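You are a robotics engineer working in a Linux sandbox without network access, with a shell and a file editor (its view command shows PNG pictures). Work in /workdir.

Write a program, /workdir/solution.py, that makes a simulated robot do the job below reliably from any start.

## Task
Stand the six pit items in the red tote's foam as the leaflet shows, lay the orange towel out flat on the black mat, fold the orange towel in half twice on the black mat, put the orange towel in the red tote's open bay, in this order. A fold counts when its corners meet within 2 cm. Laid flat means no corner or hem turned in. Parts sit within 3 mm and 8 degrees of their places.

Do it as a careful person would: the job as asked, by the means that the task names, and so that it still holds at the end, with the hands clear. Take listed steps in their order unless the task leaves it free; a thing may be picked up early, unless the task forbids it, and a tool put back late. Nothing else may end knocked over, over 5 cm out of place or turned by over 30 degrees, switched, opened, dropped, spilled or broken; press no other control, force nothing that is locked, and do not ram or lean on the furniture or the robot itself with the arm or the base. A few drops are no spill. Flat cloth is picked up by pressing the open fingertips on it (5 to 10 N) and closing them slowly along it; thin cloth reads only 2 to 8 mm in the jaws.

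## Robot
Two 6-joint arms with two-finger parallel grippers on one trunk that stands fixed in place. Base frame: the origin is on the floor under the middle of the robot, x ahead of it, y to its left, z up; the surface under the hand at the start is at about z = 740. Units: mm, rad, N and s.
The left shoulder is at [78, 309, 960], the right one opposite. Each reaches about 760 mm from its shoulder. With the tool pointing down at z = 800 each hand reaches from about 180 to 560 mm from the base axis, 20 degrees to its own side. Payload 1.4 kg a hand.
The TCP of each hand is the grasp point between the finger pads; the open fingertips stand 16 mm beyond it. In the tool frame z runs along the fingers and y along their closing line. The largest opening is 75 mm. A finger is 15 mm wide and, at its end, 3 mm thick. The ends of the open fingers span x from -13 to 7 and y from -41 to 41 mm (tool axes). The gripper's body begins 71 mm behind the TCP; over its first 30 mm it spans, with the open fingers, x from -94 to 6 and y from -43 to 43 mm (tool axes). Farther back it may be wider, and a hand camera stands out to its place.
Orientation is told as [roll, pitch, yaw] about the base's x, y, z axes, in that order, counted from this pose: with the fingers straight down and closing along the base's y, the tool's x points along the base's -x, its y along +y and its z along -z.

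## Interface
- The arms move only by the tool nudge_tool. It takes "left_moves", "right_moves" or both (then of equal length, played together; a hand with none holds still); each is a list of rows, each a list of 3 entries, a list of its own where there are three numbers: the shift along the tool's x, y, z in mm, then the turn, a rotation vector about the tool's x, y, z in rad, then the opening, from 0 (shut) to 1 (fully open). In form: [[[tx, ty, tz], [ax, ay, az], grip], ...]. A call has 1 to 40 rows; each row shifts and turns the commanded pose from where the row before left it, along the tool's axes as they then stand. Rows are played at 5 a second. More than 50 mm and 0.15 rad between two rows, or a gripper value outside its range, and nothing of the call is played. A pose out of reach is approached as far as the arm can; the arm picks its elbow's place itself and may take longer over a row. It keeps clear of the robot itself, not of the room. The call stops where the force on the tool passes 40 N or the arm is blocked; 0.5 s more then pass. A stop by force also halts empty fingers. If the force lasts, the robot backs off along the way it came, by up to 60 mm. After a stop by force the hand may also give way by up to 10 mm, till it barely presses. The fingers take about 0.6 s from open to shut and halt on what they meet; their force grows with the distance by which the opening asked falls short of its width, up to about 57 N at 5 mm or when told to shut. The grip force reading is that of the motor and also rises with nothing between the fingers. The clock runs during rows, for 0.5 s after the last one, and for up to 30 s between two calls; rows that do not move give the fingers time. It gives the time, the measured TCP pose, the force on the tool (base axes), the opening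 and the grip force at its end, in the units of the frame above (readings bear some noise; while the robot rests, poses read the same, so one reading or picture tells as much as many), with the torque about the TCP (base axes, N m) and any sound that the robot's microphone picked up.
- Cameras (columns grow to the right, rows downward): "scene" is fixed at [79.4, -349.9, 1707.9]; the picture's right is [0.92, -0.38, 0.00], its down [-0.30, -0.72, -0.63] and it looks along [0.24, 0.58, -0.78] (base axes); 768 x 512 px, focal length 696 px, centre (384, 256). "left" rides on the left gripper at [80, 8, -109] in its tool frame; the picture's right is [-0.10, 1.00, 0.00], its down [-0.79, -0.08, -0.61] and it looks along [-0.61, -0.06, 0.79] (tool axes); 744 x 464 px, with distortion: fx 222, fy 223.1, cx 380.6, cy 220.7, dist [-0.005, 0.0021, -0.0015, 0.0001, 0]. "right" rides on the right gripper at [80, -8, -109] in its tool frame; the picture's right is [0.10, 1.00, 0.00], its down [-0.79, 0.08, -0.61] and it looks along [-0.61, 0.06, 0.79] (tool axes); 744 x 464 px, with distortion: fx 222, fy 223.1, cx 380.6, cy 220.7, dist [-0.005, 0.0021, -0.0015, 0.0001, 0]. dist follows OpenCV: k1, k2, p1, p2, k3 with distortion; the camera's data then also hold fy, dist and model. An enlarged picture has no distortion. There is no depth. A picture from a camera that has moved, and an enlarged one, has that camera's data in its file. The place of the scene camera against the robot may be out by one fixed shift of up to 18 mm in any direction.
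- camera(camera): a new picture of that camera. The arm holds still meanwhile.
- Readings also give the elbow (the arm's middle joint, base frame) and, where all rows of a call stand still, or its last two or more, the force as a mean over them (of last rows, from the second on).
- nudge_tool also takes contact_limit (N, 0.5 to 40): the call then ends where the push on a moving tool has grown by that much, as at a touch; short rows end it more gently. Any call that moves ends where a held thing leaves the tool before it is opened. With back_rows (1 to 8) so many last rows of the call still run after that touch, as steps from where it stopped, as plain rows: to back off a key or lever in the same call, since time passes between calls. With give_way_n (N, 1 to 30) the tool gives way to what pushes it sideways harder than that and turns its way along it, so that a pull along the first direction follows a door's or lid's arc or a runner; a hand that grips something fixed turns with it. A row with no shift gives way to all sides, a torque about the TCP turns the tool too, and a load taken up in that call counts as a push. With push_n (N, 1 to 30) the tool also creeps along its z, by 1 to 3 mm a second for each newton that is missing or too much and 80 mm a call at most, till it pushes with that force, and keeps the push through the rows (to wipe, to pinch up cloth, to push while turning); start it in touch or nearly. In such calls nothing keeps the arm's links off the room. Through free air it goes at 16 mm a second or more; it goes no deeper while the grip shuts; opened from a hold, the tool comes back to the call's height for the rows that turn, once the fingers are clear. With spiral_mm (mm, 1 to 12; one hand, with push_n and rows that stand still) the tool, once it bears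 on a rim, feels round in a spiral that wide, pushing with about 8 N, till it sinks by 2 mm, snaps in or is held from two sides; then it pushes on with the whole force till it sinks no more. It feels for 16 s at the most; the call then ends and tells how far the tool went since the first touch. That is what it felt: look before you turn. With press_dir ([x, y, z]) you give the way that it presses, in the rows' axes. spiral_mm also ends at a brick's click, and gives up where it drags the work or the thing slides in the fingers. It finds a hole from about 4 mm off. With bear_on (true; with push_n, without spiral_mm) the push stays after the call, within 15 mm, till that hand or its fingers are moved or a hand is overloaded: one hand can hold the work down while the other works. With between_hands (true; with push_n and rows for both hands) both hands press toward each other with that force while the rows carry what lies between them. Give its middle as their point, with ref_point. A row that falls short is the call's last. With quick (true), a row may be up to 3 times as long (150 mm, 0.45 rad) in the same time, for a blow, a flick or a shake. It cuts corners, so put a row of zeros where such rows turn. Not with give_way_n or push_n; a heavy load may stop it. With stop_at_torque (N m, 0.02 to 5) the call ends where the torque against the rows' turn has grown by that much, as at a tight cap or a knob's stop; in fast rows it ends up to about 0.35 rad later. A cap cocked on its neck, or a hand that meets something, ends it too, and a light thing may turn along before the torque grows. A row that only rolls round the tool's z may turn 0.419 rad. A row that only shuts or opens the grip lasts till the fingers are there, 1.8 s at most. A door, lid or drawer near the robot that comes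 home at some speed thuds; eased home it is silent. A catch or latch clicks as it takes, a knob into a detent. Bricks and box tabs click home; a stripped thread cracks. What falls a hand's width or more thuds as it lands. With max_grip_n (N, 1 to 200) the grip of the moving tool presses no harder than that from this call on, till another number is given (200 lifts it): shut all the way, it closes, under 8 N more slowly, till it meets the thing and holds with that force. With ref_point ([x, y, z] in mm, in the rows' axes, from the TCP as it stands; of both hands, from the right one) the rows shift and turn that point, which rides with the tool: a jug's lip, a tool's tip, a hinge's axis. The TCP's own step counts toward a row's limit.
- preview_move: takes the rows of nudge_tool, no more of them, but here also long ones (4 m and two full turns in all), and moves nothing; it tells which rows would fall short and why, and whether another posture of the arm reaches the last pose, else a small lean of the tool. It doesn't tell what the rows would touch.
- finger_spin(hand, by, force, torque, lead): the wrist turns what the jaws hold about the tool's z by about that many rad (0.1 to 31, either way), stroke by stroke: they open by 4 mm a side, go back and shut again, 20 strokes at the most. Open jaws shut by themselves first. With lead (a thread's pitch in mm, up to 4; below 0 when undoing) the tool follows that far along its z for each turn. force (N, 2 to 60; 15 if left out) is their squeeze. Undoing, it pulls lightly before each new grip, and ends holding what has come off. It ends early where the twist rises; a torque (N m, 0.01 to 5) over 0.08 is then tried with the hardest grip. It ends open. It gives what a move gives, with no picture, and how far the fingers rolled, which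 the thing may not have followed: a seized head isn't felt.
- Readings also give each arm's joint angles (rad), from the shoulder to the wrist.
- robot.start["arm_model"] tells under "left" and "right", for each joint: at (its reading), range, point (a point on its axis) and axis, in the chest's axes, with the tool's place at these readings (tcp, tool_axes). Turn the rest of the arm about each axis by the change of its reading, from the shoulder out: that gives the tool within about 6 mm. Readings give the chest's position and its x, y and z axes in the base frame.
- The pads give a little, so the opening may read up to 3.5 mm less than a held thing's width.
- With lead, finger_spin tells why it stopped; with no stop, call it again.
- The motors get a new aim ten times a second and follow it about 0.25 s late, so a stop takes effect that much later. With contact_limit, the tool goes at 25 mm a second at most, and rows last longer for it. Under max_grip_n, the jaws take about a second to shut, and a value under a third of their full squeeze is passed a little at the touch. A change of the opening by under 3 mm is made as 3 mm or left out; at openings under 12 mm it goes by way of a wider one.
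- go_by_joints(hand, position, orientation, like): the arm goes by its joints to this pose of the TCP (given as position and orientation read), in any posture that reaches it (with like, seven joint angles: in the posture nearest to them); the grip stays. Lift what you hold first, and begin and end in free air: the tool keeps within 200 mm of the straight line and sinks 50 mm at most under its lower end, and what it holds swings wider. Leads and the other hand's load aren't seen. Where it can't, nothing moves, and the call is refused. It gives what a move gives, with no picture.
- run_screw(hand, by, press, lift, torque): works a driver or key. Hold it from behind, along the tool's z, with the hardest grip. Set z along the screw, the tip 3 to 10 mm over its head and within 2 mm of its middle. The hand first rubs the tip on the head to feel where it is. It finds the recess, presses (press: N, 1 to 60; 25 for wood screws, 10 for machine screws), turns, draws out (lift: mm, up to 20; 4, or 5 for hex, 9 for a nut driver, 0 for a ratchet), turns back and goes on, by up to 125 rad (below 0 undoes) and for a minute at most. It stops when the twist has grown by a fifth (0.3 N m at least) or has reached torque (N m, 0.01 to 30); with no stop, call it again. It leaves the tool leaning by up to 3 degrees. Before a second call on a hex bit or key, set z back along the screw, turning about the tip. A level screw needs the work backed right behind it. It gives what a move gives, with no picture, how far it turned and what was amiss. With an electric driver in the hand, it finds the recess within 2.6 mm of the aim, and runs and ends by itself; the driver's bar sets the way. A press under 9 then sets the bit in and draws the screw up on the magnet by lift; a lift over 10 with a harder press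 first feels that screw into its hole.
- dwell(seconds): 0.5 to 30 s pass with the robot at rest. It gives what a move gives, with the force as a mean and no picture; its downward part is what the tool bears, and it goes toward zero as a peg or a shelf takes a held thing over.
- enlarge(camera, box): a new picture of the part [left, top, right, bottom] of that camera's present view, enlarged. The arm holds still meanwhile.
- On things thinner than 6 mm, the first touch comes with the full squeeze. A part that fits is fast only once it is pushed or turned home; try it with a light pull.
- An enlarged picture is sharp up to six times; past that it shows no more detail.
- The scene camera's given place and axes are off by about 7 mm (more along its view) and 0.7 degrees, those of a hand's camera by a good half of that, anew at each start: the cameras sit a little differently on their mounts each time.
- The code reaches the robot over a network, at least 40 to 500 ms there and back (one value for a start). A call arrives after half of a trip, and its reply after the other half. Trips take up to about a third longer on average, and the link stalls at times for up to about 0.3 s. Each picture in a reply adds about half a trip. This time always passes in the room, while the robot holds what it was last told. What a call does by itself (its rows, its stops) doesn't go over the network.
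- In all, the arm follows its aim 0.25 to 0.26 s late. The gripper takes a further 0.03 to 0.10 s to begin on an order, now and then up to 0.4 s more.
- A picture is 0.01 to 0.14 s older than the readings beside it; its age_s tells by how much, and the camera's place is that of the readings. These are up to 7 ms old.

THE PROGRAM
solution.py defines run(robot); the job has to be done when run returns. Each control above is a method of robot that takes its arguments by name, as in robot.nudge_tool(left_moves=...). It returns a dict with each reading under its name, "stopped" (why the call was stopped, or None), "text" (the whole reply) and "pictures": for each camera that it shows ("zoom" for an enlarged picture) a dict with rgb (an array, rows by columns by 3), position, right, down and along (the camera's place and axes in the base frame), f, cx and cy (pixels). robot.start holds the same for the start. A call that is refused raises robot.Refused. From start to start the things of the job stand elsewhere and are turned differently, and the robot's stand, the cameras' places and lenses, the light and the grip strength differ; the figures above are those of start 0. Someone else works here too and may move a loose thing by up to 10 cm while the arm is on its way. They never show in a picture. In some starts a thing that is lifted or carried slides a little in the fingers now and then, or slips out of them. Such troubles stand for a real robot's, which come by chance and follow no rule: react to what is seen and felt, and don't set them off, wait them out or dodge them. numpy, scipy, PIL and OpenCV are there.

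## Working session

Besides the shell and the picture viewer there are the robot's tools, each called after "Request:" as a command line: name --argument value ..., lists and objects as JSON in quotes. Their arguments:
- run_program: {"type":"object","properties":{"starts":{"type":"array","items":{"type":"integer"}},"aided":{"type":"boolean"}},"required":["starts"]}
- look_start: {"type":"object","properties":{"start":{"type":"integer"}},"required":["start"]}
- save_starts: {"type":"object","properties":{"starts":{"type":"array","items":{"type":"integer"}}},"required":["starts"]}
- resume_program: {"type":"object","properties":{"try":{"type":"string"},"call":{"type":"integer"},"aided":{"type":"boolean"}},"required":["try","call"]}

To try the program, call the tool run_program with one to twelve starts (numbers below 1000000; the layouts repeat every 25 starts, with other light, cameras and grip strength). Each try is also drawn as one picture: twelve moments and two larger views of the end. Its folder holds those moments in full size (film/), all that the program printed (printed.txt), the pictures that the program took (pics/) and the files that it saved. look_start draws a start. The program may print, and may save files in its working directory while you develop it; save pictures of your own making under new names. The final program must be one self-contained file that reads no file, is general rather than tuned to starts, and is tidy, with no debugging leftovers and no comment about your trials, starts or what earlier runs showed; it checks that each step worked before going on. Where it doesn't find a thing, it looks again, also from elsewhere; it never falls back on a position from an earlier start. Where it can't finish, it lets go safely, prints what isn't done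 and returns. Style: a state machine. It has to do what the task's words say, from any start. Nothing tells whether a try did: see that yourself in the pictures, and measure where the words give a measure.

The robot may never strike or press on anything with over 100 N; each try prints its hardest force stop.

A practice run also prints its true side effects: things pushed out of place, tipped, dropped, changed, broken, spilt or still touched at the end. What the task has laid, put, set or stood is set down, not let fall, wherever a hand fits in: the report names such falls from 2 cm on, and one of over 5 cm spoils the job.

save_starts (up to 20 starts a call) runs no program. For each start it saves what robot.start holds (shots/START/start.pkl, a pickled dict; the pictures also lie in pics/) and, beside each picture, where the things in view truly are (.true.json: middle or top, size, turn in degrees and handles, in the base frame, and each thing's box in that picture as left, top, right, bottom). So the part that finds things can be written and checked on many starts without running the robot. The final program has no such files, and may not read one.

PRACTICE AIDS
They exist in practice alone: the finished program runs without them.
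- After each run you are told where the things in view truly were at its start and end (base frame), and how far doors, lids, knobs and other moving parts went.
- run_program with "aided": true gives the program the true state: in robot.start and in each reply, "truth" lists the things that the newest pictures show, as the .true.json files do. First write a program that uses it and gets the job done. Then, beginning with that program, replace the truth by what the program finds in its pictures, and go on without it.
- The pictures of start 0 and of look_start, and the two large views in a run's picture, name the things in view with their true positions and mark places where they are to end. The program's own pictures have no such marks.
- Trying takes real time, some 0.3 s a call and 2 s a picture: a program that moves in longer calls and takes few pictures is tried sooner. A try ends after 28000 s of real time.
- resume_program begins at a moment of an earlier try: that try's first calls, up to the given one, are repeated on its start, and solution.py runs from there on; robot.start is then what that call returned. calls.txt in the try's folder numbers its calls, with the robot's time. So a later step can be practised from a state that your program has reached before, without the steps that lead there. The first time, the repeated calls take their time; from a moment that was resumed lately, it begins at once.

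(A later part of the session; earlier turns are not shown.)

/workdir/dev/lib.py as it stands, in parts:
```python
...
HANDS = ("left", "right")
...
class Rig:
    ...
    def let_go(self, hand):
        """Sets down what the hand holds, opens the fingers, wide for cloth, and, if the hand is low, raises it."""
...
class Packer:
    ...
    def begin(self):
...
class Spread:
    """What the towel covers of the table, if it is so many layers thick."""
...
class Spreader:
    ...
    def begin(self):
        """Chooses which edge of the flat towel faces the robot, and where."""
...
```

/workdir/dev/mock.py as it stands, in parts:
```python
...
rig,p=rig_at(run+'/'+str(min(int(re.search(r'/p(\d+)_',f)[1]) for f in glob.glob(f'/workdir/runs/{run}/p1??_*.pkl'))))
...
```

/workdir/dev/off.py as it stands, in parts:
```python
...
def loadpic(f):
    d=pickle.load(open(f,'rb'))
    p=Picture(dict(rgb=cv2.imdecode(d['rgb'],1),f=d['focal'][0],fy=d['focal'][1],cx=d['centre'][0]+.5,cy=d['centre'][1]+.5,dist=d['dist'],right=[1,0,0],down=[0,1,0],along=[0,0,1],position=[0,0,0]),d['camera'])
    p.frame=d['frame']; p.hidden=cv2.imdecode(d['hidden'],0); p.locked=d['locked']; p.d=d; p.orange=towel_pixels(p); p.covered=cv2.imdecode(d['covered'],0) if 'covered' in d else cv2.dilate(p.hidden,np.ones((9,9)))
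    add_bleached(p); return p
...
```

```bash
cd /workdir; cat src/50_towel.py src/90_main.py
```

```text
# ---------------------------------------------------------------- laying the towel flat

HEM = 30.0
DEPTHS = {SHORT_SIDE: LONG_SIDE, LONG_SIDE: SHORT_SIDE, DIAGONAL: 270.0}      # how far the towel extends from such a line
TRAIL = ((-60, 470), (220, 200), (370, 25))      # steps along a line on the table, and their heights
SEARCH_PLACES = ((0, 0), (0, -300), (0, 220), (-150, 0))
FOR_PINCHING = np.array([(-155, -230), (165, 260)])      # lower and upper bounds of a part of the table
FOR_CLOTH = np.array([(-220, -250), (210, 300)])
FOR_BULK = np.array([(-45, -120), (90, 160)])


def astray(places, bounds):
    return (length(places[..., :2] - np.clip(places[..., :2], *bounds)) / 12) ** 2


@dataclass
class Edge:
    """A line on the table, or many: its middle, and the heading across it that leads away from the robot."""
    middle: np.ndarray
    away: float

    @classmethod
    def grid(cls, xs, ys, degrees):
        x, y, away = choices(xs, ys, np.radians(degrees))
        return cls(np.column_stack([x, y]), away)

    def __getitem__(self, index):
        return Edge(self.middle[index], self.away[index])

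    @property
    def along(self):
        """Heading from the right hand's end to the left one's."""
        return self.away + np.pi / 2

    def mark(self, hand, span, ahead=0.0, z=0.0):
        beside = SIDE[hand] * span / 2 * bearing(self.along)
        return at_height(self.middle + beside + np.asarray(ahead)[..., None] * bearing(self.away), z)

    def marks(self, span, *steps):
        """Each hand's marks for steps given as distance beyond the line, and height."""
        return {hand: np.array([self.mark(hand, span, *step) for step in steps]) for hand in HANDS}


class Spreader:
    """States that lay the towel flat. However it is held, a corner hangs lowest, and that lies free once the towel is
    drawn over the mat. So round by round the hands get from the heap to one corner, to two, and to those of an edge.
    Taken by the free corners of an edge, the towel is laid out toward the robot."""

    def __init__(self, rig, cloth, then):
        self.rig, self.cloth, self.then = rig, cloth, then
        self.edge = self.width = self.spread = self.corners = self.held = None
        self.kept, self.let_go = {}, []
        self.rounds = self.repeats = self.misses = 0
        self.chance = np.random.default_rng(0)
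        self.turned_back = self.done = False

    def burden(self, ways):
        """How hard it is for the hands to go these ways, and how near the hem hangs to other things at their start."""
        ends = [way[0] for way in ways.values()]
        room = self.rig.distance(at_height(np.linspace(ends[0], ends[-1], 9), 45.0), ("table", "towel", "rim", "foam")).min(0)
        return sum(self.cloth.strain(hand, way).max(0) for hand, way in ways.items()) + (np.maximum(28 - room, 0) / 15) ** 2

    def begin(self):
        """Chooses which edge of the flat towel faces the robot, and where."""
        plans = []
        for away, width, depth in ((0, LONG_SIDE, SHORT_SIDE), (90, SHORT_SIDE, LONG_SIDE)):
            lines = Edge.grid(np.arange(-40.0, 11, 5), np.arange(-40.0, 41, 5), [away])
            edges = Edge(lines.middle - (depth / 2 + 15) * bearing(lines.away), lines.away)
            costs = (self.burden(edges.marks(width - 2 * HEM, (depth + 35, depth), (HEM, 15))) + depth / 200
                     + sum((off_mat(ends).max(0) / 8) ** 2 for ends in edges.marks(width, (0, 0), (depth, 0)).values())
                     + length(lines.middle) / 30)
            for hand in HANDS:
                fold_pinch = lines.middle + [-125, 170 * SIDE[hand]]
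                costs += np.maximum(length(fold_pinch - self.rig.root(hand)[:2]) - 545, 0) / 15
            plans.append((costs.min(), edges[costs.argmin()], width))
        _, self.edge, self.width = min(plans, key=lambda plan: plan[0])
        return self.inspect

    def inspect(self):
        self.misses += 1
        self.spread = self.cloth.survey(np.array(SEARCH_PLACES[(self.misses - 1) % len(SEARCH_PLACES)]))
        self.misses = 0
        slack = min(2 * self.repeats, 5)
        self.done = not self.kept and self.spread.is_neat(0, slack) and off_mat(self.spread.rim).max() < 15 + slack
        if self.done or self.rounds >= 100:
            return self.then if self.done else None
        self.rounds += 1
        return self.choose

    def choose(self):
        """Two corners if they are worth it, or else one to hang the towel from."""
        rig, spread = self.rig, self.spread
        grasps = self.grasps([self.recognised(corner) for corner in spread.handles()
                              if all(length(corner.place - kept.place) > 70 for kept in self.kept.values())])
        grasps += [(0.0, hand, corner, rig.joints(hand)) for hand, corner in self.kept.items()]
        grasps = grasps or self.grasps([Corner(place, heading(spread.rim.mean(0) - place), 2.3, 15.0, 9.0)
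                                        for place in spread.rim[::60]])
        if not grasps:
            raise StepFailed("no hand reaches the towel")
        _, hand, corner, _ = min(grasps, key=lambda grasp: grasp[0] + self.trail_strain(grasp[1]) + self.risk(grasp[2])
                                 + 2 * self.was_held(grasp[2]))
        progress = 5 * spread.share - 2.5 * self.repeats * (spread.share < 0.9)
        plans = [(3 + progress + self.risk(corner), self.trail, {hand: corner})]
        for (cost, hand, left, q), (more, other, right, other_q) in itertools.product(grasps, repeat=2):
            line = left.place - right.place
            if (hand, other) == HANDS and length(line) > 70 and unit(line) @ self.cloth.leftward()[:2] > -0.35:
                plans.append((cost + more + self.pair_cost(left, right) + 0.03 * max(50 - rig.arms_apart(hand, q, other_q), 0),
                              self.take_pair, {hand: left, other: right}))
        _, state, self.corners = min(plans, key=lambda plan: plan[0])
        return state

    def grasps(self, corners):
        """The cost, hand, corner and posture of each pinch that can be made."""
        pinches = [(*self.cloth.pinch_pose(hand, corner), hand, corner) for hand in HANDS for corner in corners]
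        return [(cost / 2 + 8 * self.cloth.over_tote(corner), hand, corner, self.rig.solve(hand, goal @ FROM_TIPS)[0])
                for goal, cost, hand, corner in pinches if cost < NEVER]

    def risk(self, corner):
        return 3 * min(corner.doubt, 1) + 0.1 * corner.doubt + self.chance.uniform(0, 0.3 + self.rounds / 20)

    def was_held(self, corner):
        return any(length(corner.place - each.place) < 45 for each in self.let_go)

    def recognised(self, corner):
        """A corner that has just been let go is hardly more in doubt than when it was taken."""
        doubts = [each.doubt for each in self.let_go if length(corner.place - each.place) < 35]
        return replace(corner, doubt=min([corner.doubt, *doubts]))

    def extents(self, left, right):
        """How far the towel lies beyond the line through two corners, and how far on the robot's side of it."""
        beyond = (self.spread.rim - left.place) @ axes(heading(right.place - left.place))[1]
        return beyond.max(), -beyond.min()

    def pair_cost(self, left, right):
        """How unlike the wanted edge two corners are. It is a free hem, and shares one corner with any other line."""
        beyond, before = self.extents(left, right)
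        again = self.was_held(left) + self.was_held(right)
        misfit = abs(length(left.place - right.place) - self.width + 15)
        if self.held == self.width:
            history = (0, 1.5, 1.5 * self.turned_back + 0.7 * self.repeats)[again] + 2 * (before > beyond)
        else:
            history = (3 * (bool(self.held) and misfit > 40), 0, 4)[again]
        covered = np.interp(self.spread.hem_share(left, right), (0.77, 0.97), (2.8, 0))
        return self.risk(left) + self.risk(right) + history + max(covered, min(misfit / 60, 2)) + misfit / 600

    def free_hands(self):
        """Lets go of a kept corner that is not among the chosen ones."""
        for hand, corner in self.kept.items():
            if self.corners.get(hand) is not corner:
                self.cloth.release(hand)
        self.kept = {}

    def sure_hands(self):
        """The hands that have one of the towel's own corners, and only one layer of it."""
        for hand, corner in self.corners.items():
            self.corners[hand] = replace(corner, doubt=max(corner.doubt, (self.rig.width(hand) - TWO_LAYERS) / 1.5))
        return [hand for hand, corner in self.corners.items() if corner.doubt < 1]

    def trail_strain(self, hand):
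        return self.cloth.strain(hand, np.array([0, 60, TRAIL[0][1]]))

    def unfold(self, corner, layers):
        """Pinches the uppermost of a folded towel's corners."""
        hand = min(HANDS, key=lambda hand: self.cloth.pinch_pose(hand, corner)[1] + self.trail_strain(hand))
        self.rig.rest(OTHER[hand])
        self.cloth.pinch(hand, corner, below=layers - 1)
        self.corners, self.done = {hand: replace(corner, doubt=0.25)}, False
        return self.trail

    def trail(self):
        """Hangs the towel from a corner and draws it out to its length, with an end in the reach of each hand."""
        (hand, corner), = self.corners.items()
        self.held, self.repeats = None, 0
        self.free_hands()
        self.rig.rest(OTHER[hand])
        if not self.rig.holds(hand):
            self.cloth.pinch(hand, corner)
        lines = Edge.grid(np.arange(-100.0, 121, 20), np.arange(-180.0, 201, 20), np.arange(0, 360, 12))
        way = lines.marks(0, *TRAIL)[hand]
        tail, bulk, head = lines.marks(0, (-10, 0), (150, 0), (390, 0))[hand]
        sequels = [(3.0, (), {each: tail, OTHER[each]: head}) for each in HANDS]
        sequels += [(0.0, (hand,), {hand: way[-1], OTHER[hand]: tail}) for hand in self.sure_hands()]
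        costs = astray(bulk, FOR_BULK) + astray(1.2 * tail, FOR_PINCHING) + astray(1.1 * head, FOR_PINCHING)
        return self.lay_best(self.plans({hand: way}, costs, sequels))

    def take_pair(self):
        """Pinched cloth stays face up, so the held hem lands flat only with the towel on the side where it lay."""
        left, right = self.corners.values()
        self.free_hands()
        self.cloth.pinch_edge(self.corners)
        span = self.cloth.stretch()
        held = min(DEPTHS, key=lambda line: abs(line - 2.5 * HEM - span))
        self.held, self.repeats = held, (self.repeats + 1) * (held == self.held)
        beyond, before = self.extents(left, right)
        free = before < 35 or before < beyond and self.spread.hem_share(left, right) > 0.9
        clean = (held == self.width and free and max(left.doubt, right.doubt) < 1.5
                 and min(length(left.place - right.place), span + HEM) > self.width - 70)
        self.turned_back = not clean and beyond > before
        return self.lay_out if clean else self.draw_out

    def draw_out(self):
        """Lays the towel down away from the robot, so that the corners that hang lowest come to lie in reach. An edge
        of which a corner is to be kept rather goes toward the robot, if that keeps it from being turned back."""
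        sure = self.sure_hands()
        if self.turned_back and sure and self.held not in (self.width, DIAGONAL):
            return self.lay_best(self.drawings(sure, 1, 5.0) + self.drawings(sure, -1))
        return self.lay_best(self.drawings(sure, 1))

    def drawings(self, sure, onward, cost=0.0):
        span, wanted = self.cloth.span() - 10, self.held == self.width
        drawn = DEPTHS[self.held] - 25 - 45 * (self.turned_back or not wanted) + 25 * (len(sure) < 2)
        cut = max(drawn - 255, 0) * (onward < 0)
        steps = np.array([(-60, drawn + 65), (0.4 * drawn, 0.55 * drawn), (drawn - cut, 25 + 0.6 * cut)]) * [onward, 1]
        lines = Edge.grid(onward * np.arange(-180.0, 61, 15), onward * np.arange(-225.0, 151, 15), np.arange(-45, 121, 15))
        ways, diagonal = lines.marks(span, *steps), self.held == DIAGONAL
        hem = {hand: lines.mark(hand, 170 if diagonal else span + 70) for hand in HANDS}
        turn = wrap(lines.along - heading(self.cloth.leftward()))
        costs = cost + length(lines.mark("left", 0, drawn / 2 * onward)) / 200 + (turn / 1.2) ** 4
        costs += sum(astray(ways[hand][-1], FOR_PINCHING) + astray(lines.mark(hand, 330 if diagonal else span + 70), FOR_CLOTH)
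                     for hand in HANDS)
        sequels = [(4 * self.corners[hand].doubt, (hand,), {hand: ways[hand][-1], OTHER[hand]: hem[hand]})
                   for hand in sure if not wanted]
        return self.plans(ways, costs, sequels or [(0.0, (), hem)])

    def plans(self, ways, costs, sequels):
        """The better ones of many ways, each with its cost and the hands that keep hold after it. A sequel has a cost,
        those hands, and where both hands will have their next corners."""
        cloth, costs, plans = self.cloth, costs + self.burden(ways), []
        for cost, keepers, places in sequels:
            crossed = np.maximum(-0.1 - unit(places["left"] - places["right"]) @ cloth.leftward(), 0)
            totals = costs + cost + 12 * crossed + sum(cloth.strain(hand, place) + astray(place, FOR_PINCHING)
                                                       for hand, place in places.items())
            for line in totals.argsort()[:60]:
                chosen = {hand: way[:, line] for hand, way in ways.items()}
                jostle = cloth.jostle(chosen).max() + cloth.jostle({hand: place[line] for hand, place in places.items()})
                plans.append((totals[line] + jostle, chosen, keepers))
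        return plans

    def lay_best(self, plans):
        return self.lay_down(*min(plans, key=lambda plan: plan[0])[1:])

    def lay_out(self):
        """The far hem has to land beyond its place: cloth that is pushed rolls under. Strained arms sag."""
        span, depth = self.cloth.span() - 5, DEPTHS[self.width]
        sag = min(8 * self.burden(self.edge.marks(span, (depth + 35, depth))), 10)
        steps = (depth + 35, depth - 15 + sag), (depth - 100, depth - 145), (HEM - 10, 22)
        return self.lay_down(self.edge.marks(span, *steps))

    def lay_down(self, ways, keepers=()):
        """Lays the towel along the ways and lets go, but for a corner that is needed again."""
        cloth = self.cloth
        cloth.lay(ways, BRISK)
        laid = {hand: replace(corner, place=cloth.tips(hand)[:2] + cloth.flap(hand), doubt=corner.doubt + 0.25)
                for hand, corner in self.corners.items()}
        self.let_go, self.kept = list(laid.values()), {hand: laid[hand] for hand in keepers}
        if len(keepers) < len(ways):
            cloth.release(*set(ways) - set(keepers))
        return self.inspect

    def recover(self):
        """Goes on with a corner that is still held up; else lowers what the hands hold onto the middle of the mat."""
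        rig, cloth = self.rig, self.cloth
        had_pair, self.held, self.kept, self.let_go = self.held, None, {}, []
        rig.blocks.pop("towel", None)
        holders = [hand for hand in HANDS if rig.holds(hand)]
        with suppress(StepFailed):
            for hand in set(HANDS) - set(holders):
                rig.let_go(hand)
                rig.rest(hand)
        with suppress(StepFailed):
            for hand in holders:
                cloth.take_hold(hand, rig.tool(hand) @ inverse(FROM_TIPS))
            top = max((cloth.tips(hand)[2] for hand in holders), default=0)
            if top > 70 and had_pair and len(holders) == 1 and self.trail_strain(*holders) < 1:
                self.corners = {hand: Corner(cloth.tips(hand)[:2], 0.0, doubt=0.25) for hand in holders}
                return self.trail
            if top > 70:
                beside = cloth.leftward() * min(cloth.span() / 2, 110)
                cloth.sweep({hand: at_height(SIDE[hand] * beside, np.array([top, 45])) for hand in holders})
        for hand in HANDS:
            rig.let_go(hand)
        return self.inspect
# ---------------------------------------------------------------- the state machine

class Settler:
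    """States that find the mat and the tote and calibrate the hands' cameras."""

    def __init__(self, rig):
        self.rig = rig
        self.done = False

    def undone(self):
        return [] if self.done else ["find the mat and the tote"]

    def begin(self):
        rig = self.rig
        if not rig.calibrate([rig.snapshot(camera) for camera in ("scene",) + HANDS]):
            raise StepFailed("no picture shows the mat and the tote")
        return self.look_at_fingers

    def look_at_fingers(self):
        rig = self.rig
        for hand in HANDS:
            tips = np.vstack([finger_points(rig.width(hand), side)[:24] for side in (1, -1)])
            rig.calibration.see_fingers(rig.look(hand, carry(rig.tool(hand), tips)), rig.width(hand))
        self.done = True
        return None

    def recover(self):
        """Raises the hands a little, for another view."""
        rig = self.rig
        rig.play({hand: between(rig.aim[hand], shifted(rig.aim[hand], 40 * UP), 20) for hand in HANDS})
        return self.begin


def run_states(machine, patience):
    """Steps through a machine's states; after a failed step it goes on with the machine's recovery. A picture that
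    shows too little may also make a computation fail."""
    state = machine.begin
    while state is not None and patience > 0:
        try:
            state = state()
        except (StepFailed, ValueError, LookupError, cv2.error) as failure:
            print(f"Setback: {failure}.")
            state, patience = machine.recover, patience - 1


def free_hands(rig):
    for hand in HANDS if rig.calibration is not None else ():
        try:
            rig.let_go(hand)
        except StepFailed as failure:
            print(f"Setback: {failure}.")


def run(robot):
    rig = Rig(robot)
    machines = [(Settler(rig), 4), (Packer(rig), 30), (Folder(rig), 40)]
    for machine, patience in machines:
        run_states(machine, patience)
        if machine.undone():
            free_hands(rig)
            break
    undone = [step for machine, _ in machines for step in machine.undone()]
    print("Not done: " + "; ".join(undone) + "." if undone else "The pit kit is packed.")
```

```bash
cd /workdir; cat src/45_cloth.py
```

```text
# ---------------------------------------------------------------- seeing and handling cloth

LONG_SIDE, SHORT_SIDE, LAYER = 400.0, 280.0, 6.0
NEAT_SIDES = (((272, 392), (296, 416)), ((132, 390), (152, 415)), ((122, 180), (162, 210)))
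NEAT_CUT, NEAT_SHARE = (18, 32, 32), (0.936, 0.4, 0.18)
DIAGONAL = np.hypot(LONG_SIDE, SHORT_SIDE)
TABLE_GRID = np.stack(np.meshgrid(np.arange(-194.0, 240), np.arange(-560.0, 330)), -1)
PINCH_OPENING, PINCH_PRESS_N = 52.0, 9.0
CAREFUL, BRISK = 12, 110      # speeds, in mm a row
TWO_LAYERS = 5.6      # the least opening that a pinch of them reads
PLEAT = 11.0      # how much cloth a pinch at the hem draws in from the inner side
CUBE = np.array(list(itertools.product((0, -1, 1), repeat=3)))
WEDGE = np.array([place for place in itertools.product(np.arange(3, 25, 1.5), repeat=2) if length(place) < 25])
SMOOTH_OUT = ((0, 0, 8), (0, 0, 14), (4, 0, 22), (10, 0, 30), (17, 0, 39), (24, 1, 48), (27, 12, 48), (27, 30, 48))
FROM_TIPS = pose([0, 0, -FINGERTIP])
NO_POINTS = np.zeros((0, 3))


def bearing(angle):
    return np.stack([np.cos(angle), np.sin(angle)], -1)


def axes(toward):
    """The level directions along a heading and to the left of it."""
    return bearing(toward + np.array([0, np.pi / 2]))


def tilted(places, toward, tilt):
    """Frames whose x runs toward a heading, tilted so that a tool that hangs in them points that way."""
    return pose(places, turn_about(2, toward) @ turn_about(1, -np.asarray(tilt)))


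def choices(*values):
    return [grid.ravel() for grid in np.meshgrid(*values)]


def off_mat(places):
    return length(np.maximum(abs(places[..., :2]) - MAT_HALF, 0))


@dataclass(eq=False)
class Corner:
    """A corner of the towel's outline. Blunt is how far the cloth stays short of where its sides would meet; the doubt
    is 0 for one of the towel's own corners that lies flat, and 1 or more for the end of a fold."""
    place: np.ndarray
    inward: float
    angle: float = np.pi / 2
    blunt: float = 0.0
    doubt: float = 1.0

    def pinch_middles(self, closings):
        """For each closing direction, a place where one fingertip is well on the cloth and the other on its hem."""
        normals = bearing(self.inward + (np.pi - self.angle) / 2 * np.array([1, -1]))
        deeper = bearing(closings) @ normals.T
        deeper *= np.where(deeper.sum(-1, keepdims=True) < 0, -1, 1)
        depths = 11 + np.maximum(11 * deeper, -PINCH_OPENING / 2 * deeper)
        return self.place + depths @ np.linalg.inv(normals).T + max(self.blunt - 4, 0) * bearing(self.inward)


def carve(pictures, points):
    """Which points are orange in all the pictures that show them, and how many pictures show each."""
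    orange, views = np.ones(points.shape[:-1], bool), np.zeros(points.shape[:-1], int)
    for picture in pictures:
        pixels = picture.project(points)
        is_orange = picture.sample(picture.orange, pixels) > 0.5
        shown = picture.within(pixels) & (is_orange | (picture.sample(picture.covered, pixels) == 0))
        orange &= is_orange | ~shown
        views += shown
    return orange & (views > 0), views


class Spread:
    """What the towel covers of the table, if it is so many layers thick."""

    def __init__(self, pictures, layers=1, least_area=2000):
        self.pictures, self.layers = pictures, layers
        orange, views = carve(pictures, at_height(TABLE_GRID, np.array([1, LAYER * layers - 1])[:, None, None]))
        orange, views = orange.all(0), views.min(0)
        cloth = cv2.morphologyEx(np.uint8(orange), cv2.MORPH_CLOSE, np.ones((5, 5)))
        contours = cv2.findContours(cloth, cv2.RETR_EXTERNAL, cv2.CHAIN_APPROX_NONE)[0]
        contour = max(contours, key=cv2.contourArea, default=np.zeros((1, 1, 2), np.int32))
        self.area = cv2.contourArea(contour)
        self.share = self.area / (LONG_SIDE * SHORT_SIDE)
        if self.area < least_area:
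            raise StepFailed("the towel is not in sight")
        cells = gaussian_filter1d(np.float64(contour[:, 0]), 1.5, axis=0, mode="wrap")
        way = np.cumsum(length(cells - np.roll(cells, 1, 0)))
        cells = np.column_stack([np.interp(np.arange(way[0], way[-1]), way, axis) for axis in cells.T])
        unseen = np.pad(np.uint8(views == 0)[1:-1, 1:-1], 1, constant_values=1)
        self.open_ended = cv2.dilate(unseen, np.ones((7, 7)))[tuple(np.int32(cells.round()).T[::-1])] > 0
        self.rim = cells + TABLE_GRID[0, 0]
        self.corners = self.find_corners()

    def shows(self, place):
        return carve(self.pictures, at_height(place + 10 * ring(8), 0.0))[1].all()

    def find_corners(self):
        def along(mm):
            return np.roll(self.rim, -mm, 0)

        sides = np.stack([heading(along(26) - along(8)), heading(along(-26) - along(-8))], 1)
        angles = (sides[:, 0] - sides[:, 1]) % (2 * np.pi)
        sharpness = -((heading(along(16) - self.rim) - heading(along(-16) - self.rim)) % (2 * np.pi))
        unsure = maximum_filter1d(np.uint8(self.open_ended), 41, mode="wrap")
        peaks = (sharpness == maximum_filter1d(sharpness, 33, mode="wrap")) & (angles < 2.3) & (unsure == 0)
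        corners = []
        for i in np.nonzero(peaks)[0]:
            angle, inward = max(angles[i], 0.8), sides[i, 1] + angles[i] / 2
            normals = bearing(inward + (np.pi - angle) / 2 * np.array([-1, 1]))
            place = np.linalg.solve(normals, np.sum(normals * [along(10)[i], along(-10)[i]], 1))
            doubt = self.crookedness(i) / 0.6 + self.shading(place + WEDGE @ axes(inward - np.pi / 4)) / 0.02 - 1.5
            corners.append(Corner(place, inward, angle, length(self.rim - place).min(), max(doubt, 0)))
        return corners

    def crookedness(self, index):
        """How far the outline round one of its points strays from a right angle."""
        before, after = (np.take(self.rim, index + way * np.arange(25), 0, mode="wrap") for way in (-1, 1))
        both = np.vstack([before - before.mean(0), (after - after.mean(0)) @ axes(np.pi / 2)])
        return np.linalg.svd(both)[1][1] / np.sqrt(len(both))

    def best_view(self, points):
        return max(self.pictures, key=lambda picture: picture.shows(picture.project(points)).mean())

    def shading(self, places):
        """How uneven the cloth's colour is at these places, beyond a steady slope of the light."""
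        picture = self.best_view(at_height(places, 5.0))
        shades = np.log(np.mean([picture.sample(picture.rgb, picture.project(at_height(places + 1.5 * step[:2], 5.0)))
                                 for step in CUBE[::3]], 0) + 8)
        plane = at_height(places, 1.0)
        return np.std(shades - plane @ np.linalg.lstsq(plane, shades, rcond=None)[0])

    def hem_share(self, a, b):
        """For how much of the way between two corners one edge of the cloth runs along uncovered."""
        aside = np.arange(-28, 29)[:, None] * axes(heading(b.place - a.place))[1]
        strip = at_height(np.linspace(a.place, b.place, 100)[8:-8, None] + aside, 9.0)
        picture = self.best_view(strip)
        pixels = picture.project(strip)
        slopes = length(gaussian_filter1d(np.log(picture.sample(picture.rgb, pixels) + 8), 0.9, axis=1, order=1))
        edges = np.where(picture.within(pixels) & (picture.sample(picture.covered, pixels) == 0),
                         np.interp(slopes / (np.median(slopes) + 1e-6), (2, 5), (0, 1)), 0.9)
        merit = off_corner = -NEVER * (length(aside) > 14)
        for row in edges:
            merit = maximum_filter1d(merit, 3) + row
        return (merit + off_corner).max() / len(edges)

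    def box(self, toward):
        """Middle, heading and sides of the tightest rectangle, told along the side that is nearest to a heading."""
        middle, sides, angle = cv2.minAreaRect(np.float32(self.rim))
        quarters = round((toward - np.radians(angle)) / (np.pi / 2))
        return np.array(middle), np.radians(angle) + quarters * np.pi / 2, np.roll(sides, quarters)

    def box_corners(self, toward):
        """The corners of that rectangle: near right, near left, far right, far left."""
        middle, toward, sides = self.box(toward)
        ends = np.array(list(itertools.product((-1, 1), repeat=2)))
        return [Corner(place, toward + heading(-end), blunt=length(self.rim - place).min())
                for end, place in zip(ends, middle + sides / 2 * ends @ axes(toward))]

    def is_neat(self, folds, slack=0):
        """Whether this is the full rectangle of a towel that is flat, or truly folded so many times."""
        sides = np.sort(self.box(0.0)[2])
        least, most = NEAT_SIDES[folds]
        return ((least <= sides + slack).all() and (sides <= most).all() and self.share > NEAT_SHARE[folds] - slack / 300
                and max(corner.blunt for corner in self.box_corners(0.0)) < NEAT_CUT[folds] + slack)

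    def handles(self):
        """The corners to choose from. An outline that nearly fills its rectangle has one at each corner of that."""
        framed = [self.corner_like(corner, 25) for corner in self.box_corners(0.0)]
        if self.is_neat(0, slack=8):
            return [replace(corner, doubt=min(corner.doubt, 0.5)) for corner in framed]
        full = self.area > 0.88 * self.box(0.0)[2].prod()
        return self.corners + [corner for corner in framed if full and corner.blunt < 30 and corner not in self.corners]

    def confirmed_by(self, picture):
        """The outline as one more picture trims it, if that shows the towel still in its place."""
        trimmed = Spread(self.pictures + [picture], self.layers)
        if np.sum(length(self.rim[:, None] - trimmed.rim[::5]).min(1) > 8 + 4 * self.layers) > 80:
            raise StepFailed("the towel has been moved")
        return trimmed

    def corner_like(self, corner, within):
        """This outline's corner that best answers to an expected one; that one itself if none is made out."""
        near = [each for each in self.corners
                if length(each.place - corner.place) < within and np.cos(each.inward - corner.inward) > 0.7]
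        return min(near, key=lambda each: length(each.place - corner.place) + within / 3 * min(each.doubt, 1), default=corner)


class ClothHands:
    """The rig's hands at work on the towel. Poses are those of the fingertips. A hand that holds cloth is kept
    turned as it took hold, but for a bend that reach and room ask for."""

    def __init__(self, rig):
        self.rig = rig
        self.wanted, self.bend, self.planned = {}, {}, {}
        self.flaps = dict.fromkeys(HANDS, np.zeros(3))

    def tips(self, hand):
        return (self.rig.tool(hand) @ inverse(FROM_TIPS))[:3, 3]

    def span(self):
        return length(self.tips("left") - self.tips("right"))

    def flap(self, hand):
        """Where the held corner comes to lie, from the fingertips."""
        return self.wanted[hand][:2, :3] @ self.flaps[hand]

    def leftward(self):
        return unit(self.rig.root("left") - self.rig.root("right"))

    def over_tote(self, corner):
        return replace(self.rig.obstacles()["rim"], hollow=False).across(at_height(corner.place, 0.0)) < 5

    def strain(self, hand, points):
        """How near these places of the fingertips are to the end of the arm's reach, or to a shoulder."""
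        distance, other = (length((points - self.rig.root(each))[..., :2]) for each in (hand, OTHER[hand]))
        beyond = np.maximum(distance - np.interp(points[..., 2], (0, 25, 100, 300, 500), (580, 655, 700, 730, 690)), 0)
        return np.minimum((beyond / 30) ** 3, beyond / 4) + (np.maximum(235 - np.minimum(distance, other), 0) / 30) ** 2

    def posture(self, hand, points):
        """Rough joint angles for these places of the fingertips, with the hand leaning out as far as it has to."""
        way = points - self.rig.root(hand)
        tool, arm = WRIST_LINK + WRIST_TO_TCP[2] + FINGERTIP, UPPER_ARM + FOREARM[2]
        play = np.arccos(np.clip((length(way) ** 2 + tool ** 2 - arm ** 2) / (2 * tool * length(way)), -1, 1))
        lean = np.maximum(np.arccos(-unit(way)[..., 2]) - play, 0.3)
        return self.rig.solve(hand, pose(points, tool_turn(heading(way), lean)) @ FROM_TIPS)[0]

    def jostle(self, places):
        """How much the arms are in each other's way with the fingertips at these places; one without a place rests."""
        rig = self.rig
        left, right = (self.posture(hand, places[hand]) if hand in places else rig.solve(hand, rig.rest_pose(hand))[0]
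                       for hand in HANDS)
        return (np.maximum(50 - rig.arms_apart("left", left, right), 0) / 25) ** 2

    def awkwardness(self, hand, poses, opening):
        """How near poses bring the arm to the ends of its joints, to obstacles and to the other arm."""
        rig = self.rig
        q, margin = rig.solve(hand, poses @ FROM_TIPS)
        points, radii = rig.body(hand, q, opening + 5)
        room = np.minimum(rig.distance(points, ("towel", "table")) - 6, points[..., 2] + 100 * (radii < 1) - 4)
        crowding = rig.crowding(hand, q) if opening else 0.12 * np.maximum(38 - rig.arms_apart(hand, q, self.planned[OTHER[hand]]), 0)
        return (60 * np.maximum(0.08 - margin, 0) + 3 * np.maximum(0.25 - margin, 0)
                + 0.3 * np.maximum(radii - room, 0).max(-1) + crowding)

    def ease(self, hand, poses, bends=np.zeros(3), steps=(0.48, 0.32, 0.16, 0.08), opening=0):
        """Bends poses as little as reach and room ask; tells them, their bends and their costs."""
        for step in steps:
            trials = bends[..., None, :] + step * CUBE + np.zeros((len(poses), 1, 1))
            turns = from_rotvec(trials.reshape(-1, 3)).reshape(len(poses), -1, 3, 3)
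            bent = pose(poses[:, None, :3, 3], turns @ poses[:, None, :3, :3])
            costs = 1.5 * length(trials) ** 2 + self.awkwardness(hand, bent, opening)
            best = np.arange(len(poses)), costs.argmin(1)
            bends = trials[best]
        return bent[best], bends, costs[best]

    def view(self, place, distance):
        """An enlarged picture of the towel, from the free hand that is best placed to look at this place."""
        rig = self.rig
        hand = min(HANDS, key=lambda hand: abs(np.log(length(rig.root(hand)[:2] - place) / 400)) + NEVER * rig.holds(hand))
        if not rig.holds(OTHER[hand]):
            rig.rest(OTHER[hand])
        rig.go(hand, rig.viewpoint(hand, at_height(place, 0.0), distance, gaze=0.2), opening=0)
        if rig.width(hand) > 2 * NO_LAYER:
            rig.load[hand] = NO_POINTS
            raise StepFailed("the towel clings to the fingers")
        return rig.look(hand, at_height(Spread([rig.look(hand)]).rim, 0.0))

    def survey(self, place, layers=1):
        """The whole outline of the towel; looks again where a part of it is hidden."""
        pictures = []
        for distance in (440, 360, 300):
            pictures.append(self.view(place, distance / layers ** 0.35))
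            spread = Spread(pictures, layers)
            unknown = spread.open_ended
            for hand in filter(self.rig.holds, HANDS):
                unknown = unknown & (length(spread.rim - self.tips(hand)[:2]) > 110)
            if unknown.sum() < 12:
                break
            place = spread.rim[gaussian_filter1d(np.float32(unknown), 25, mode="wrap").argmax()]
        self.rig.blocks["towel"] = Heap(cv2.convexHull(np.float32(spread.rim))[:, 0], 40.0)
        return spread

    def pinch_pose(self, hand, corner, closing=None):
        """The best pose for pinching a corner, closing along the given heading if it can, and its cost. Fingers that
        point toward the towel's body have to turn less against the cloth when they reach out with it."""
        rig = self.rig
        azimuth, lean = choices(np.radians(np.arange(0, 360, 10)) + (closing or 0), np.radians(np.arange(-18, 50, 6)))
        poses = pose(at_height(corner.pinch_middles(azimuth + np.pi / 2), 0.0), tool_turn(azimuth, lean))
        costs = rig.pose_costs(hand, shifted(poses @ FROM_TIPS, 8 * UP), PINCH_OPENING, spare=("towel",))
        if closing is not None:
            costs += 2 * abs(np.cos(azimuth - closing)) + 1.2 * (1 - (lean + 0.15) * np.cos(azimuth - corner.inward))
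        costs += rig.crowding(hand, rig.solve(hand, shifted(poses @ FROM_TIPS, 60 * UP))[0])
        return poses[costs.argmin()], costs.min()

    def choose_grip(self, hand, frames, opening):
        """The pose within these frames, closing along their x, that is the easiest to take in the first of them
        and to keep in the others; and its cost."""
        side, lean, yaw = map(np.radians, choices([-90, 90], np.arange(-72, 73, 6), [-24, -12, 0, 12, 24]))
        poses = pose(frames[0, :3, 3], turn_about(2, yaw) @ frames[0, :3, :3] @ tool_turn(side, lean))
        costs = self.awkwardness(hand, poses, opening) + 8 * yaw ** 2 + 0.4 * lean ** 2
        few = costs.argsort()[:20]
        grips = inverse(frames[0]) @ poses[few]
        costs = costs[few] + sum(self.ease(hand, frame @ grips)[2] for frame in frames[1:])
        return grips[costs.argmin()], costs.min()

    def hover(self, hand, goal, opening=PINCH_OPENING):
        """Goes above a pose, more upright and nodding, so that the camera sees the mat past the fingers; but no
        farther than lets it see that place past the shoulder plate."""
        nods = turn_about(0, 0.65 * goal[2, 1]) @ turn_about(1, np.arange(0, 0.7, 0.1) - max(0.35 + np.arcsin(goal[2, 0]), 0))
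        above = shifted(goal, at_height(-70 * abs(goal[2, 1]) * goal[:2, 2], 95.0)) @ pose(np.zeros(3), nods)
        tools = self.ease(hand, above, opening=opening)[0] @ FROM_TIPS
        sights, plate = np.linspace((tools @ camera_mount(hand))[:, :3, 3], goal[:3, 3], 40), self.rig.obstacles()["trunk"]
        room = corner_distance(plate.across(sights), sights[..., 2] - plate.top).min(0)
        self.rig.go(hand, tools[np.minimum(room, 5).argmax()], opening=opening)

    def pinch(self, hand, corner, closing=None, below=0):
        """Looks closely at a corner, which has so many layers below it, and pinches it; follows it if it has moved,
        and tries again if it escapes."""
        for _ in range(4):
            goal, cost = self.pinch_pose(hand, corner, closing)
            if cost >= NEVER:
                break
            self.hover(hand, goal)
            spread = Spread([self.rig.look(hand)], below + 1, least_area=200)
            if spread.shows(corner.place) and length(spread.rim - corner.place).min() > corner.blunt + 10:
                corner, last = spread.corner_like(corner, 120), corner
                if corner is last:
                    break
                continue
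            corner = spread.corner_like(corner, 20)
            goal[:3, 3] = at_height(corner.pinch_middles(heading(goal[:3, 1])), below * LAYER)
            if self.pinch_at(hand, goal):
                flap = (corner.place - goal[:2, 3]) @ goal[:2, :3]
                self.flaps[hand] = flap + [0, np.copysign(PLEAT, flap[1]), 0]
                if self.over_tote(corner):
                    self.sweep({hand: [at_height(goal[:2, 3], 90.0)]}, CAREFUL)
                return
        raise StepFailed(f"the {hand} hand does not get the towel's corner")

    def pinch_edge(self, corners):
        """Gets a corner into each hand, the farther one first; that hand makes room for the other."""
        rig, along = self.rig, heading(corners["left"].place - corners["right"].place)
        second, first = sorted(HANDS, key=lambda hand: length(corners[hand].place - rig.root(hand)[:2]) + NEVER * rig.holds(hand))
        if not rig.holds(first):
            self.pinch(first, corners[first], along)
        apart = self.tips(first)[:2] - corners[second].place
        if length(apart) < 170:
            aside = unit(unit(apart) + 0.5 * SIDE[first] * self.leftward()[:2])
            self.sweep({first: [at_height(np.clip(corners[second].place + 190 * aside, -MAT_HALF, MAT_HALF), 70.0)]})
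        self.pinch(second, corners[second], along)

    def poise(self, hand, goal, opening):
        """Brings the open fingers exactly over a pose."""
        self.rig.move(hand, shifted(goal @ FROM_TIPS, 40 * UP), opening=opening)
        self.rig.look(hand)
        self.rig.settle(hand, shifted(goal @ FROM_TIPS, 22 * UP), within=1.5, tries=3)

    def pinch_at(self, hand, goal):
        """Presses the open fingertips on the cloth, closes them and lifts a little; tells whether they hold a pleat.
        Cloth that slides under a fingertip may end the call as a thing that has left the tool; then it goes on."""
        rig = self.rig
        self.poise(hand, goal, PINCH_OPENING)
        touching = shifted(rig.aim[hand], (goal[2, 3] + LAYER / 2 - self.tips(hand)[2]) * UP)
        forces = PINCH_PRESS_N * np.interp(np.arange(21), (-1, 3, 16, 20), (0, 1, 1.15, 0))
        way = [touching, *pressing_aims(hand, touching, forces), *between(touching, shifted(touching, 35 * UP), 12)]
        openings, row = np.interp(np.arange(len(way)), (5, 16), (PINCH_OPENING, 0)), 0
        for _ in range(3):
            lead = between(rig.aim[hand], way[row], 7)[:-1]
            stopped = rig.play({hand: lead + way[row:]}, {hand: np.pad(openings[row:], (len(lead), 0), "edge")}, max_grip_n=200)
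            if not stopped or "left the tool" not in stopped:
                break
            row = np.argmax(openings <= max(rig.width(hand), 0))
        if stopped or rig.width(hand) < NO_LAYER:
            rig.grip(hand, PINCH_OPENING)
            rig.let_go(hand)
            return False
        self.take_hold(hand, goal)
        return True

    def take_hold(self, hand, goal):
        """Notes that the hand has shut on the towel at a pose, and checks it."""
        self.rig.load[hand] = NO_POINTS
        self.rig.hang_free(hand)
        self.wanted[hand] = shifted(goal, self.tips(hand)[2] * UP - goal[2, 3] * UP)
        self.bend[hand] = np.zeros(3)
        self.check_holds()

    def check_holds(self):
        for hand in HANDS:
            if self.rig.load[hand] is not None and not self.rig.holds(hand):
                raise StepFailed(f"the {hand} hand does not hold the towel")

    def steer(self, ways, speed=15):
        """Takes the holding fingertips through equally many poses for each hand; tells their last poses. Careful moves
        make up for the sag that the arms have at their start."""
        rig, aims, last = self.rig, {hand: [] for hand in ways}, {}
        sags = {hand: np.clip((rig.aim[hand] - rig.read(hand))[2, 3], -20, 30) * (speed <= CAREFUL) * UP for hand in ways}
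        self.planned = {hand: rig.joints(hand) for hand in HANDS}
        for goals in zip(*ways.values()):
            count = max(len(between(self.wanted[hand], goal, 45, 0.25)) for hand, goal in zip(ways, goals))
            for hand, goal in zip(ways, goals):
                for share in np.arange(1, count + 1) / count:
                    wanted = twisted(self.wanted[hand], share * twist_between(self.wanted[hand], goal))
                    (last[hand],), self.bend[hand], _ = self.ease(hand, wanted[None], self.bend[hand], (0.2, 0.08, 0.04))
                    q = solve_joints(hand, rig.calibration.reading_for(hand, shifted(last[hand], sags[hand]) @ FROM_TIPS))[0]
                    self.planned[hand] = np.clip(q, JOINT_LOW + 0.02, JOINT_HIGH - 0.02)
                    aims[hand].append(link_frames(hand, self.planned[hand])[6])
                self.wanted[hand] = goal
        rig.pass_through(aims, speed, slack=80 if speed < 30 else NEVER)
        self.check_holds()
        return last

    def sweep(self, ways, speed=35):
        """Takes the holding fingertips through places. Two hands turn with the line between them, one with its arm."""
        places = {hand: np.vstack([self.wanted[hand][:3, 3], way]) for hand, way in ways.items()}
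        yaws = {hand: heading(way - places.get(OTHER[hand], self.rig.root(hand))) for hand, way in places.items()}
        return self.steer({hand: pose(way, turn_about(2, yaws[hand][1:] - yaws[hand][0]) @ self.wanted[hand][:3, :3])
                           for hand, way in ways.items()}, speed)

    def stretch(self):
        """Holds the towel up between both hands and draws it taut; tells the fingertips' distance."""
        wanted = self.span() - 70
        while wanted < DIAGONAL and self.span() > wanted - 28:
            wanted += 40 if self.span() > wanted - 18 else 22
            self.sweep({hand: [[-40, 0, 410] + SIDE[hand] * wanted / 2 * self.leftward()] for hand in HANDS})
        return self.span()

    def lay(self, ways, speed=48):
        """Lets the towel hang still at the first places. Its lowest part lands briskly, or it would roll under."""
        self.sweep({hand: [at_height((self.tips(hand) + way[0]) / 2, 0.9 * max(self.tips(hand)[2], way[0, 2])), way[0]]
                    for hand, way in ways.items()})
        self.rig.call("dwell", seconds=1.0)
        self.sweep({hand: way[1:2] for hand, way in ways.items()}, speed)
        self.sweep({hand: way[2:] for hand, way in ways.items()}, speed=22)

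    def slip_off(self, towards, steps):
        """Lets go in steps, each a distance toward the hand's heading, a rise and an opening; then rises clear."""
        rig = self.rig
        ahead, rise, openings = np.transpose(steps)
        shifts = {hand: at_height(ahead[:, None] * bearing(toward), rise) for hand, toward in towards.items()}
        rig.play({hand: shifted(rig.aim[hand], shifts[hand] @ rig.calibration.base[:3, :3]) for hand in towards},
                 dict.fromkeys(towards, openings))
        for hand in towards:
            rig.load[hand], self.wanted[hand] = None, shifted(self.wanted[hand], shifts[hand][-1])
        self.sweep({hand: [self.wanted[hand][:3, 3] + (100 - rise[-1]) * UP] for hand in towards})

    def release(self, *hands):
        """Opens the fingers slowly, so that the inner one stays and the outer one strokes the corner out."""
        self.slip_off({hand: heading(self.wanted[hand][:3, 1] * self.flaps[hand][1]) for hand in hands}, SMOOTH_OUT)
```

```bash
cd /workdir/dev; cat mock.py; echo ------; cat t_sm2.py; echo -----; cat harness.py; cat V W
```

```text
"""mock.py run steps : plays the Folder on a kinematic robot with recorded pictures"""
from off import *
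import re,collections,traceback
class Refused(Exception): pass
class Mock:
    Refused=Refused
    def __init__(s,rig): s.rig=rig; s.T={h:rig.read(h) for h in HANDS}; s.w={h:0. for h in HANDS}; s.has={h:False for h in HANDS}; s.rng=np.random.default_rng(int(sys.argv[3]))
    def reply(s,stopped=None):
        r=dict(stopped=stopped,text='')
        for h in HANDS:
            q=solve_joints(h,s.T[h])[0]; r[h+'_position']=s.T[h][:3,3]; r[h+'_orientation']=Rotation.from_matrix(s.T[h][:3,:3]@TOOL_DOWN).as_euler('xyz'); r[h+'_gripper_width']=s.w[h]; r[h+'_joint angles']=np.insert(q,2,0); r[h+'_wrist_force']=[0,0,0]
        return r
    def nudge_tool(s,quick=False,**k):
        for h in HANDS:
            for t,a,g in k.get(h+'_moves',()):
                assert length(np.array(t))<=50*(1+2*quick)+1e-6 and length(np.array(a))<=.15*(1+2*quick)+1e-6 and 0<=g<=1,(t,a,g)
                s.T[h]=s.T[h]@pose(t,from_rotvec(np.array(a))); w=g*75
                if w>7: s.has[h]=False
                elif s.w[h]>7 and (s.rig.calibration.base@s.T[h])[2,3]<40 and s.rng.random()<.9: s.has[h]=s.rng.choice([4.,4.,4.,6.,6.,6.9])
                s.w[h]=max(w,s.has[h])
            if s.has[h] and s.rng.random()<.015: s.has[h]=False; s.w[h]=0.; return s.reply('the held thing left the tool')
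        return s.reply()
    def dwell(s,**k): return s.reply()
    def go_by_joints(s,hand,position,orientation,like):
        s.T[hand]=pose(position,Rotation.from_euler('xyz',orientation).as_matrix()@TOOL_DOWN); return s.reply()
run=sys.argv[1]; pools=collections.defaultdict(list); cam=None
for r in glob.glob('/workdir/runs/08[478]*/log.txt'):
    for l in open(r):
        m=re.match(r'\s*\[(\d+)\] enlarge',l)
        if l.startswith('STATE'): cam=None; st=l.split()[1]
        if m and cam is None: cam=m[1]
        if l.startswith('  BOX') and cam:
            sh=float(l.split()[1]); pools[st if st!='check_folds' else 2 if sh>.35 else 4].append(glob.glob(r[:-7]+f'p{int(cam):03d}_*')[0]); pools['inspect']+=pools['inspect'][-1:]*4*(sh>.9)
rig,p=rig_at(run+'/'+str(min(int(re.search(r'/p(\d+)_',f)[1]) for f in glob.glob(f'/workdir/runs/{run}/p1??_*.pkl'))))
rig.calibration.move_tote([0,-388,0]); seat_all(rig); rig.robot=M=Mock(rig)
for h in HANDS: M.T[h]=rig.calibration.reading_for(h,rig.rest_pose(h)); rig.aim[h]=M.T[h]
rig.readings.update(M.reply()); F=Folder(rig); cur=[None]
rig.look=lambda *a,**k:cur[0]
def stretch():
    w=M.rng.choice([215,335,335,450]); F.cloth.sweep({h:[[-40,0,410]+SIDE[h]*w/2*F.cloth.leftward()] for h in HANDS}); return F.cloth.span()
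F.cloth.stretch=stretch
state=F.begin; out=[]
for i in range(int(sys.argv[2])):
    n=state.__name__; out.append(n)
    if n in('inspect','check_folds','check_bay'): cur[0]=loadpic(M.rng.choice(pools[F.layers if n=='check_folds' else n]))
    if n=='find_mates': cur[0]=loadpic(M.rng.choice(pools[2]))
    try: state=state()
    except StepFailed as e: out.append(f'<{str(e)[:40]}>'); state=F.recover
    except Exception: print(traceback.format_exc()[-900:]); state=F.recover
    if state is None: F.folds=0; F.done=False; state=F.begin
print(run,dict(collections.Counter(out)))
------
from off import *
import re
run='084_start100'; L=open(f'/workdir/runs/{run}/log.txt').read(); n=re.search(r'\[(\d+)\] camera',L[L.index('STATE bring_down'):])[1]
rig,p=rig_at(f'{run}/{n}'); F=Folder(rig); C=F.cloth; F.inset=42
for h in HANDS: C.wanted[h]=rig.tool(h)@inverse(FROM_TIPS); C.flaps[h]=np.array([10.,35*SIDE[h],0])
rig.look=lambda h:loadpic(glob.glob(f'/workdir/runs/{run}/p{int(n)+(h=="right"):03d}*.pkl')[0])
def sw(w,*a): print({h:np.round(x) for h,x in w.items()}); return {h:np.eye(4) for h in HANDS}
C.sweep=sw; rig.settle=lambda *a,**k:0; C.release=lambda *a:0
print(F.find_mates(),F.mates); print(F.bring_down())
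-----
import sys, os, time, pickle, traceback, io
class Spy:
    def __init__(s, robot):
        s.r = robot; s.start = robot.start; s.Refused = robot.Refused; s.n = 0; s.truth = {}; s.t0=time.time(); s.rig=None
        s.upd(robot.start); s.log=open('log.txt','w',buffering=1)
    def upd(s, r):
        for t in r.get('truth') or []: s.truth[t['name']] = t
    def __getattr__(s, name):
        def f(**k):
            t = time.time(); r = getattr(s.r, name)(**k); s.n += 1; s.upd(r)
            o = f'  [{s.n}] {name} '
            for h in ('left','right'):
                if h+'_moves' in k and name=='nudge_tool':
                    o += f"{h[0]}x{len(k[h+'_moves'])} p{r[h+'_position']} F{r[h+'_wrist_force']} w{r[h+'_gripper_width']} g{r[h+'_grip_force']} "
            o += ' '.join(f'{a}={b}' for a, b in k.items() if not a.endswith('_moves'))
            extra=[l for l in r['text'].split('\n') if not l.startswith(('left_','right_','time_s','chest','taken','enlarged','head pan')) and 'joints allow' not in l and 'stops so far' not in l and l!=r['stopped']]
            s.log.write(o + f" t={r.get('time_s')} real={time.time()-t:.1f} {r['stopped'] or ''} {extra or ''}\n")
            return r
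        return f
SPY=None
def dbg(*a): SPY.log.write(' '.join(str(np.round(x,2) if isinstance(x,(np.ndarray,float)) else x) for x in a)+'\n')
def keep(name,obj): pickle.dump(obj,open(name+'.pkl','wb'))
def picdump(p): return dict(camera=p.camera,rgb=p.rgb.astype(np.uint8),focal=p.focal,centre=p.centre,dist=p.dist,frame=p.frame,hidden=p.hidden,locked=p.locked)
def wtruth(name):
    if name not in SPY.truth or 'black mat' not in SPY.truth: return None
    m=SPY.truth['black mat']; W=inverse(flat_pose(m['top'][0],m['top'][1],np.radians(m['yaw']+90),742.)); t=SPY.truth[name]
    if 'own_corners' in t: return carry(W,np.array(t['own_corners'])).round(), t['lies_open']
    return carry(W,np.array([t['centre']]))[0].round(1), t['yaw']-m['yaw']-90, t['tilt']
_see=Calibration.see_station
def _see2(self,p,*a,**k):
    f=_see(self,p,*a,**k)
    if SPY and SPY.n: dbg(f'     fix {p.camera} {f.matched} {f.share:.2f} d',np.degrees(f.change[:3]).round(1),f.change[3:6].round(1),'sd',np.sqrt(np.diag(f.cov))[3:6].round(1),'tote',self['tote'].round(2))
    return f
Calibration.see_station=_see2
_reg=Rig.register
def _reg2(self,p,*a,**k):
    _reg(self,p,*a,**k)
    d=picdump(p); d['covered']=cv2.imencode('.png',p.covered)[1]; d['truth']=dict(SPY.truth); d['base']=self.calibration.base
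    d['tools']={h:self.tool(h) for h in HANDS}; d['widths']={h:self.width(h) for h in HANDS}; d['tote']=self.calibration.tote
    d['rgb']=cv2.imencode('.png',d['rgb'])[1]; d['hidden']=cv2.imencode('.png',d['hidden'])[1]
    keep(f'p{SPY.n:03d}_{p.camera}',d)
    return p
Rig.register=_reg2
_init=Rig.__init__
def _init2(self,robot): _init(self,robot); SPY.rig=self
Rig.__init__=_init2
def harness(fn):
    def run(robot):
        global SPY
        np.set_printoptions(suppress=True,linewidth=200)
        SPY = Spy(robot); out=sys.stdout; sys.stdout=SPY.log
        try: fn(SPY)
        except Exception: SPY.log.write(traceback.format_exc()); out.write(traceback.format_exc()[-200:])
        sys.stdout=out; [print(l.strip()[:150]) for l in open('log.txt') if l.startswith(('Setback','Not done','The pit'))]; print('real %.0f s'%(time.time()-SPY.t0))
    return run
#!/bin/bash
for s in "$@"; do echo "==== $s"; ./T $s 200 | sed -n '/STATE inspect/,$p' | grep -v "STATE inspect\|STATE choose\|^TOWEL\|steered\|PINCH\|corner \[\|NEAT\|LAY" | sed 's/ call.*//;s/STATE //' | tr '\n' ' ' | sed 's/ BOX/\n/g' | sed -E 's/ \(-?[0-9]+,-?[0-9]+ ([3-9]|[0-9][0-9])\.[0-9]\)//g' | awk '$0!=p{print} {p=$0}'| cut -c1-260; done
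#!/bin/bash
for r in ../runs/$1*; do echo -n "${r##*start}: "; sed -n '/STATE inspect/,$p' $r/log.txt | awk '/^  BOX/{printf "%s ",substr($2,2)} /STATE trail/{printf "T "} /^  SPAN/{printf "P%d",$2} /STATE draw_out/{printf " "} /STATE lay_out/{printf "L "} /STATE take_hem/{printf "FOLD "} /STATE take_ridge/{printf "STOW "} /^Setback/{printf "<%s> ",substr($0,14,28)}'; echo; done
```

```bash
cd /workdir/dev; python3 build.py; timeout 100 python3 t_sm2.py 2>&1 | cut -c1-250 | tail -8
sed '/^state=F.begin; out=/,$d' mock.py > t_mk2.py; cat >> t_mk2.py <<'E'
F.begin()
for folds in (1,2,1,2):
    F.folds=folds; F.place=np.zeros(2); cur[0]=loadpic(M.rng.choice(pools[F.layers])); keepn=Spread.is_neat; Spread.is_neat=lambda *a,**k:False
    state=F.check_folds; out=[]
    for i in range(5):
        out.append(state.__name__)
        if out[-1]=='inspect': break
        try: state=state()
        except StepFailed as e: out.append(f'<{e}>'); state=F.recover
    Spread.is_neat=keepn; print(out)
    for h in HANDS: rig.let_go(h)
    F.spreader.kept={}
for k in range(2):
    F.folds=2; F.place=np.zeros(2); cur[0]=loadpic(M.rng.choice(pools[4])); state=F.check_folds; out=[]
    for i in range(4):
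        out.append(state.__name__)
        try: state=state()
        except StepFailed as e: out.append(f'<{e}>'); state=F.recover
    print(out)
    for h in HANDS: rig.let_go(h)
E
timeout 300 python3 t_mk2.py 087_start126 1 2 2>&1 | tail -12 | cut -c1-250
```

```text
{'left': array([[-16., 133.,  62.]]), 'right': array([[  10., -178.,   62.]])}
<bound method Folder.bring_down of <lib.Folder object at 0x7f2154c3d400>> {'left': Corner(place=array([-65.38302807, 170.        ]), inward=np.float64(-0.8132933203105658), angle=np.float64(1.6265866406211316), blunt=np.float64(1.4098608931845402), d
{'left': array([[-43., 133.,  45.]]), 'right': array([[ -17., -178.,   45.]])}
{'left': array([[-53., 133.,  26.]]), 'right': array([[ -27., -178.,   26.]])}
{'left': array([[-13., 143.,  64.]])}
<bound method Folder.check_folds of <lib.Folder object at 0x7f2154c3d400>>
['check_folds', '<the corners of the fold do not meet>', 'recover', 'start_over', 'trail', 'inspect']
['check_folds', '<the corners of the fold do not meet>', 'recover', 'start_over', 'trail', 'inspect']
['check_folds', '<the corners of the fold do not meet>', 'recover', 'start_over', 'trail', 'inspect']
['check_folds', '<the corners of the fold do not meet>', 'recover', 'start_over', 'trail', 'inspect']
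['check_folds', 'take_ridge', 'draw_into_bay', 'check_bay', '<the towel is not all in the bay>']
['check_folds', 'take_ridge', 'draw_into_bay', 'check_bay', '<the towel is not all in the bay>']
```

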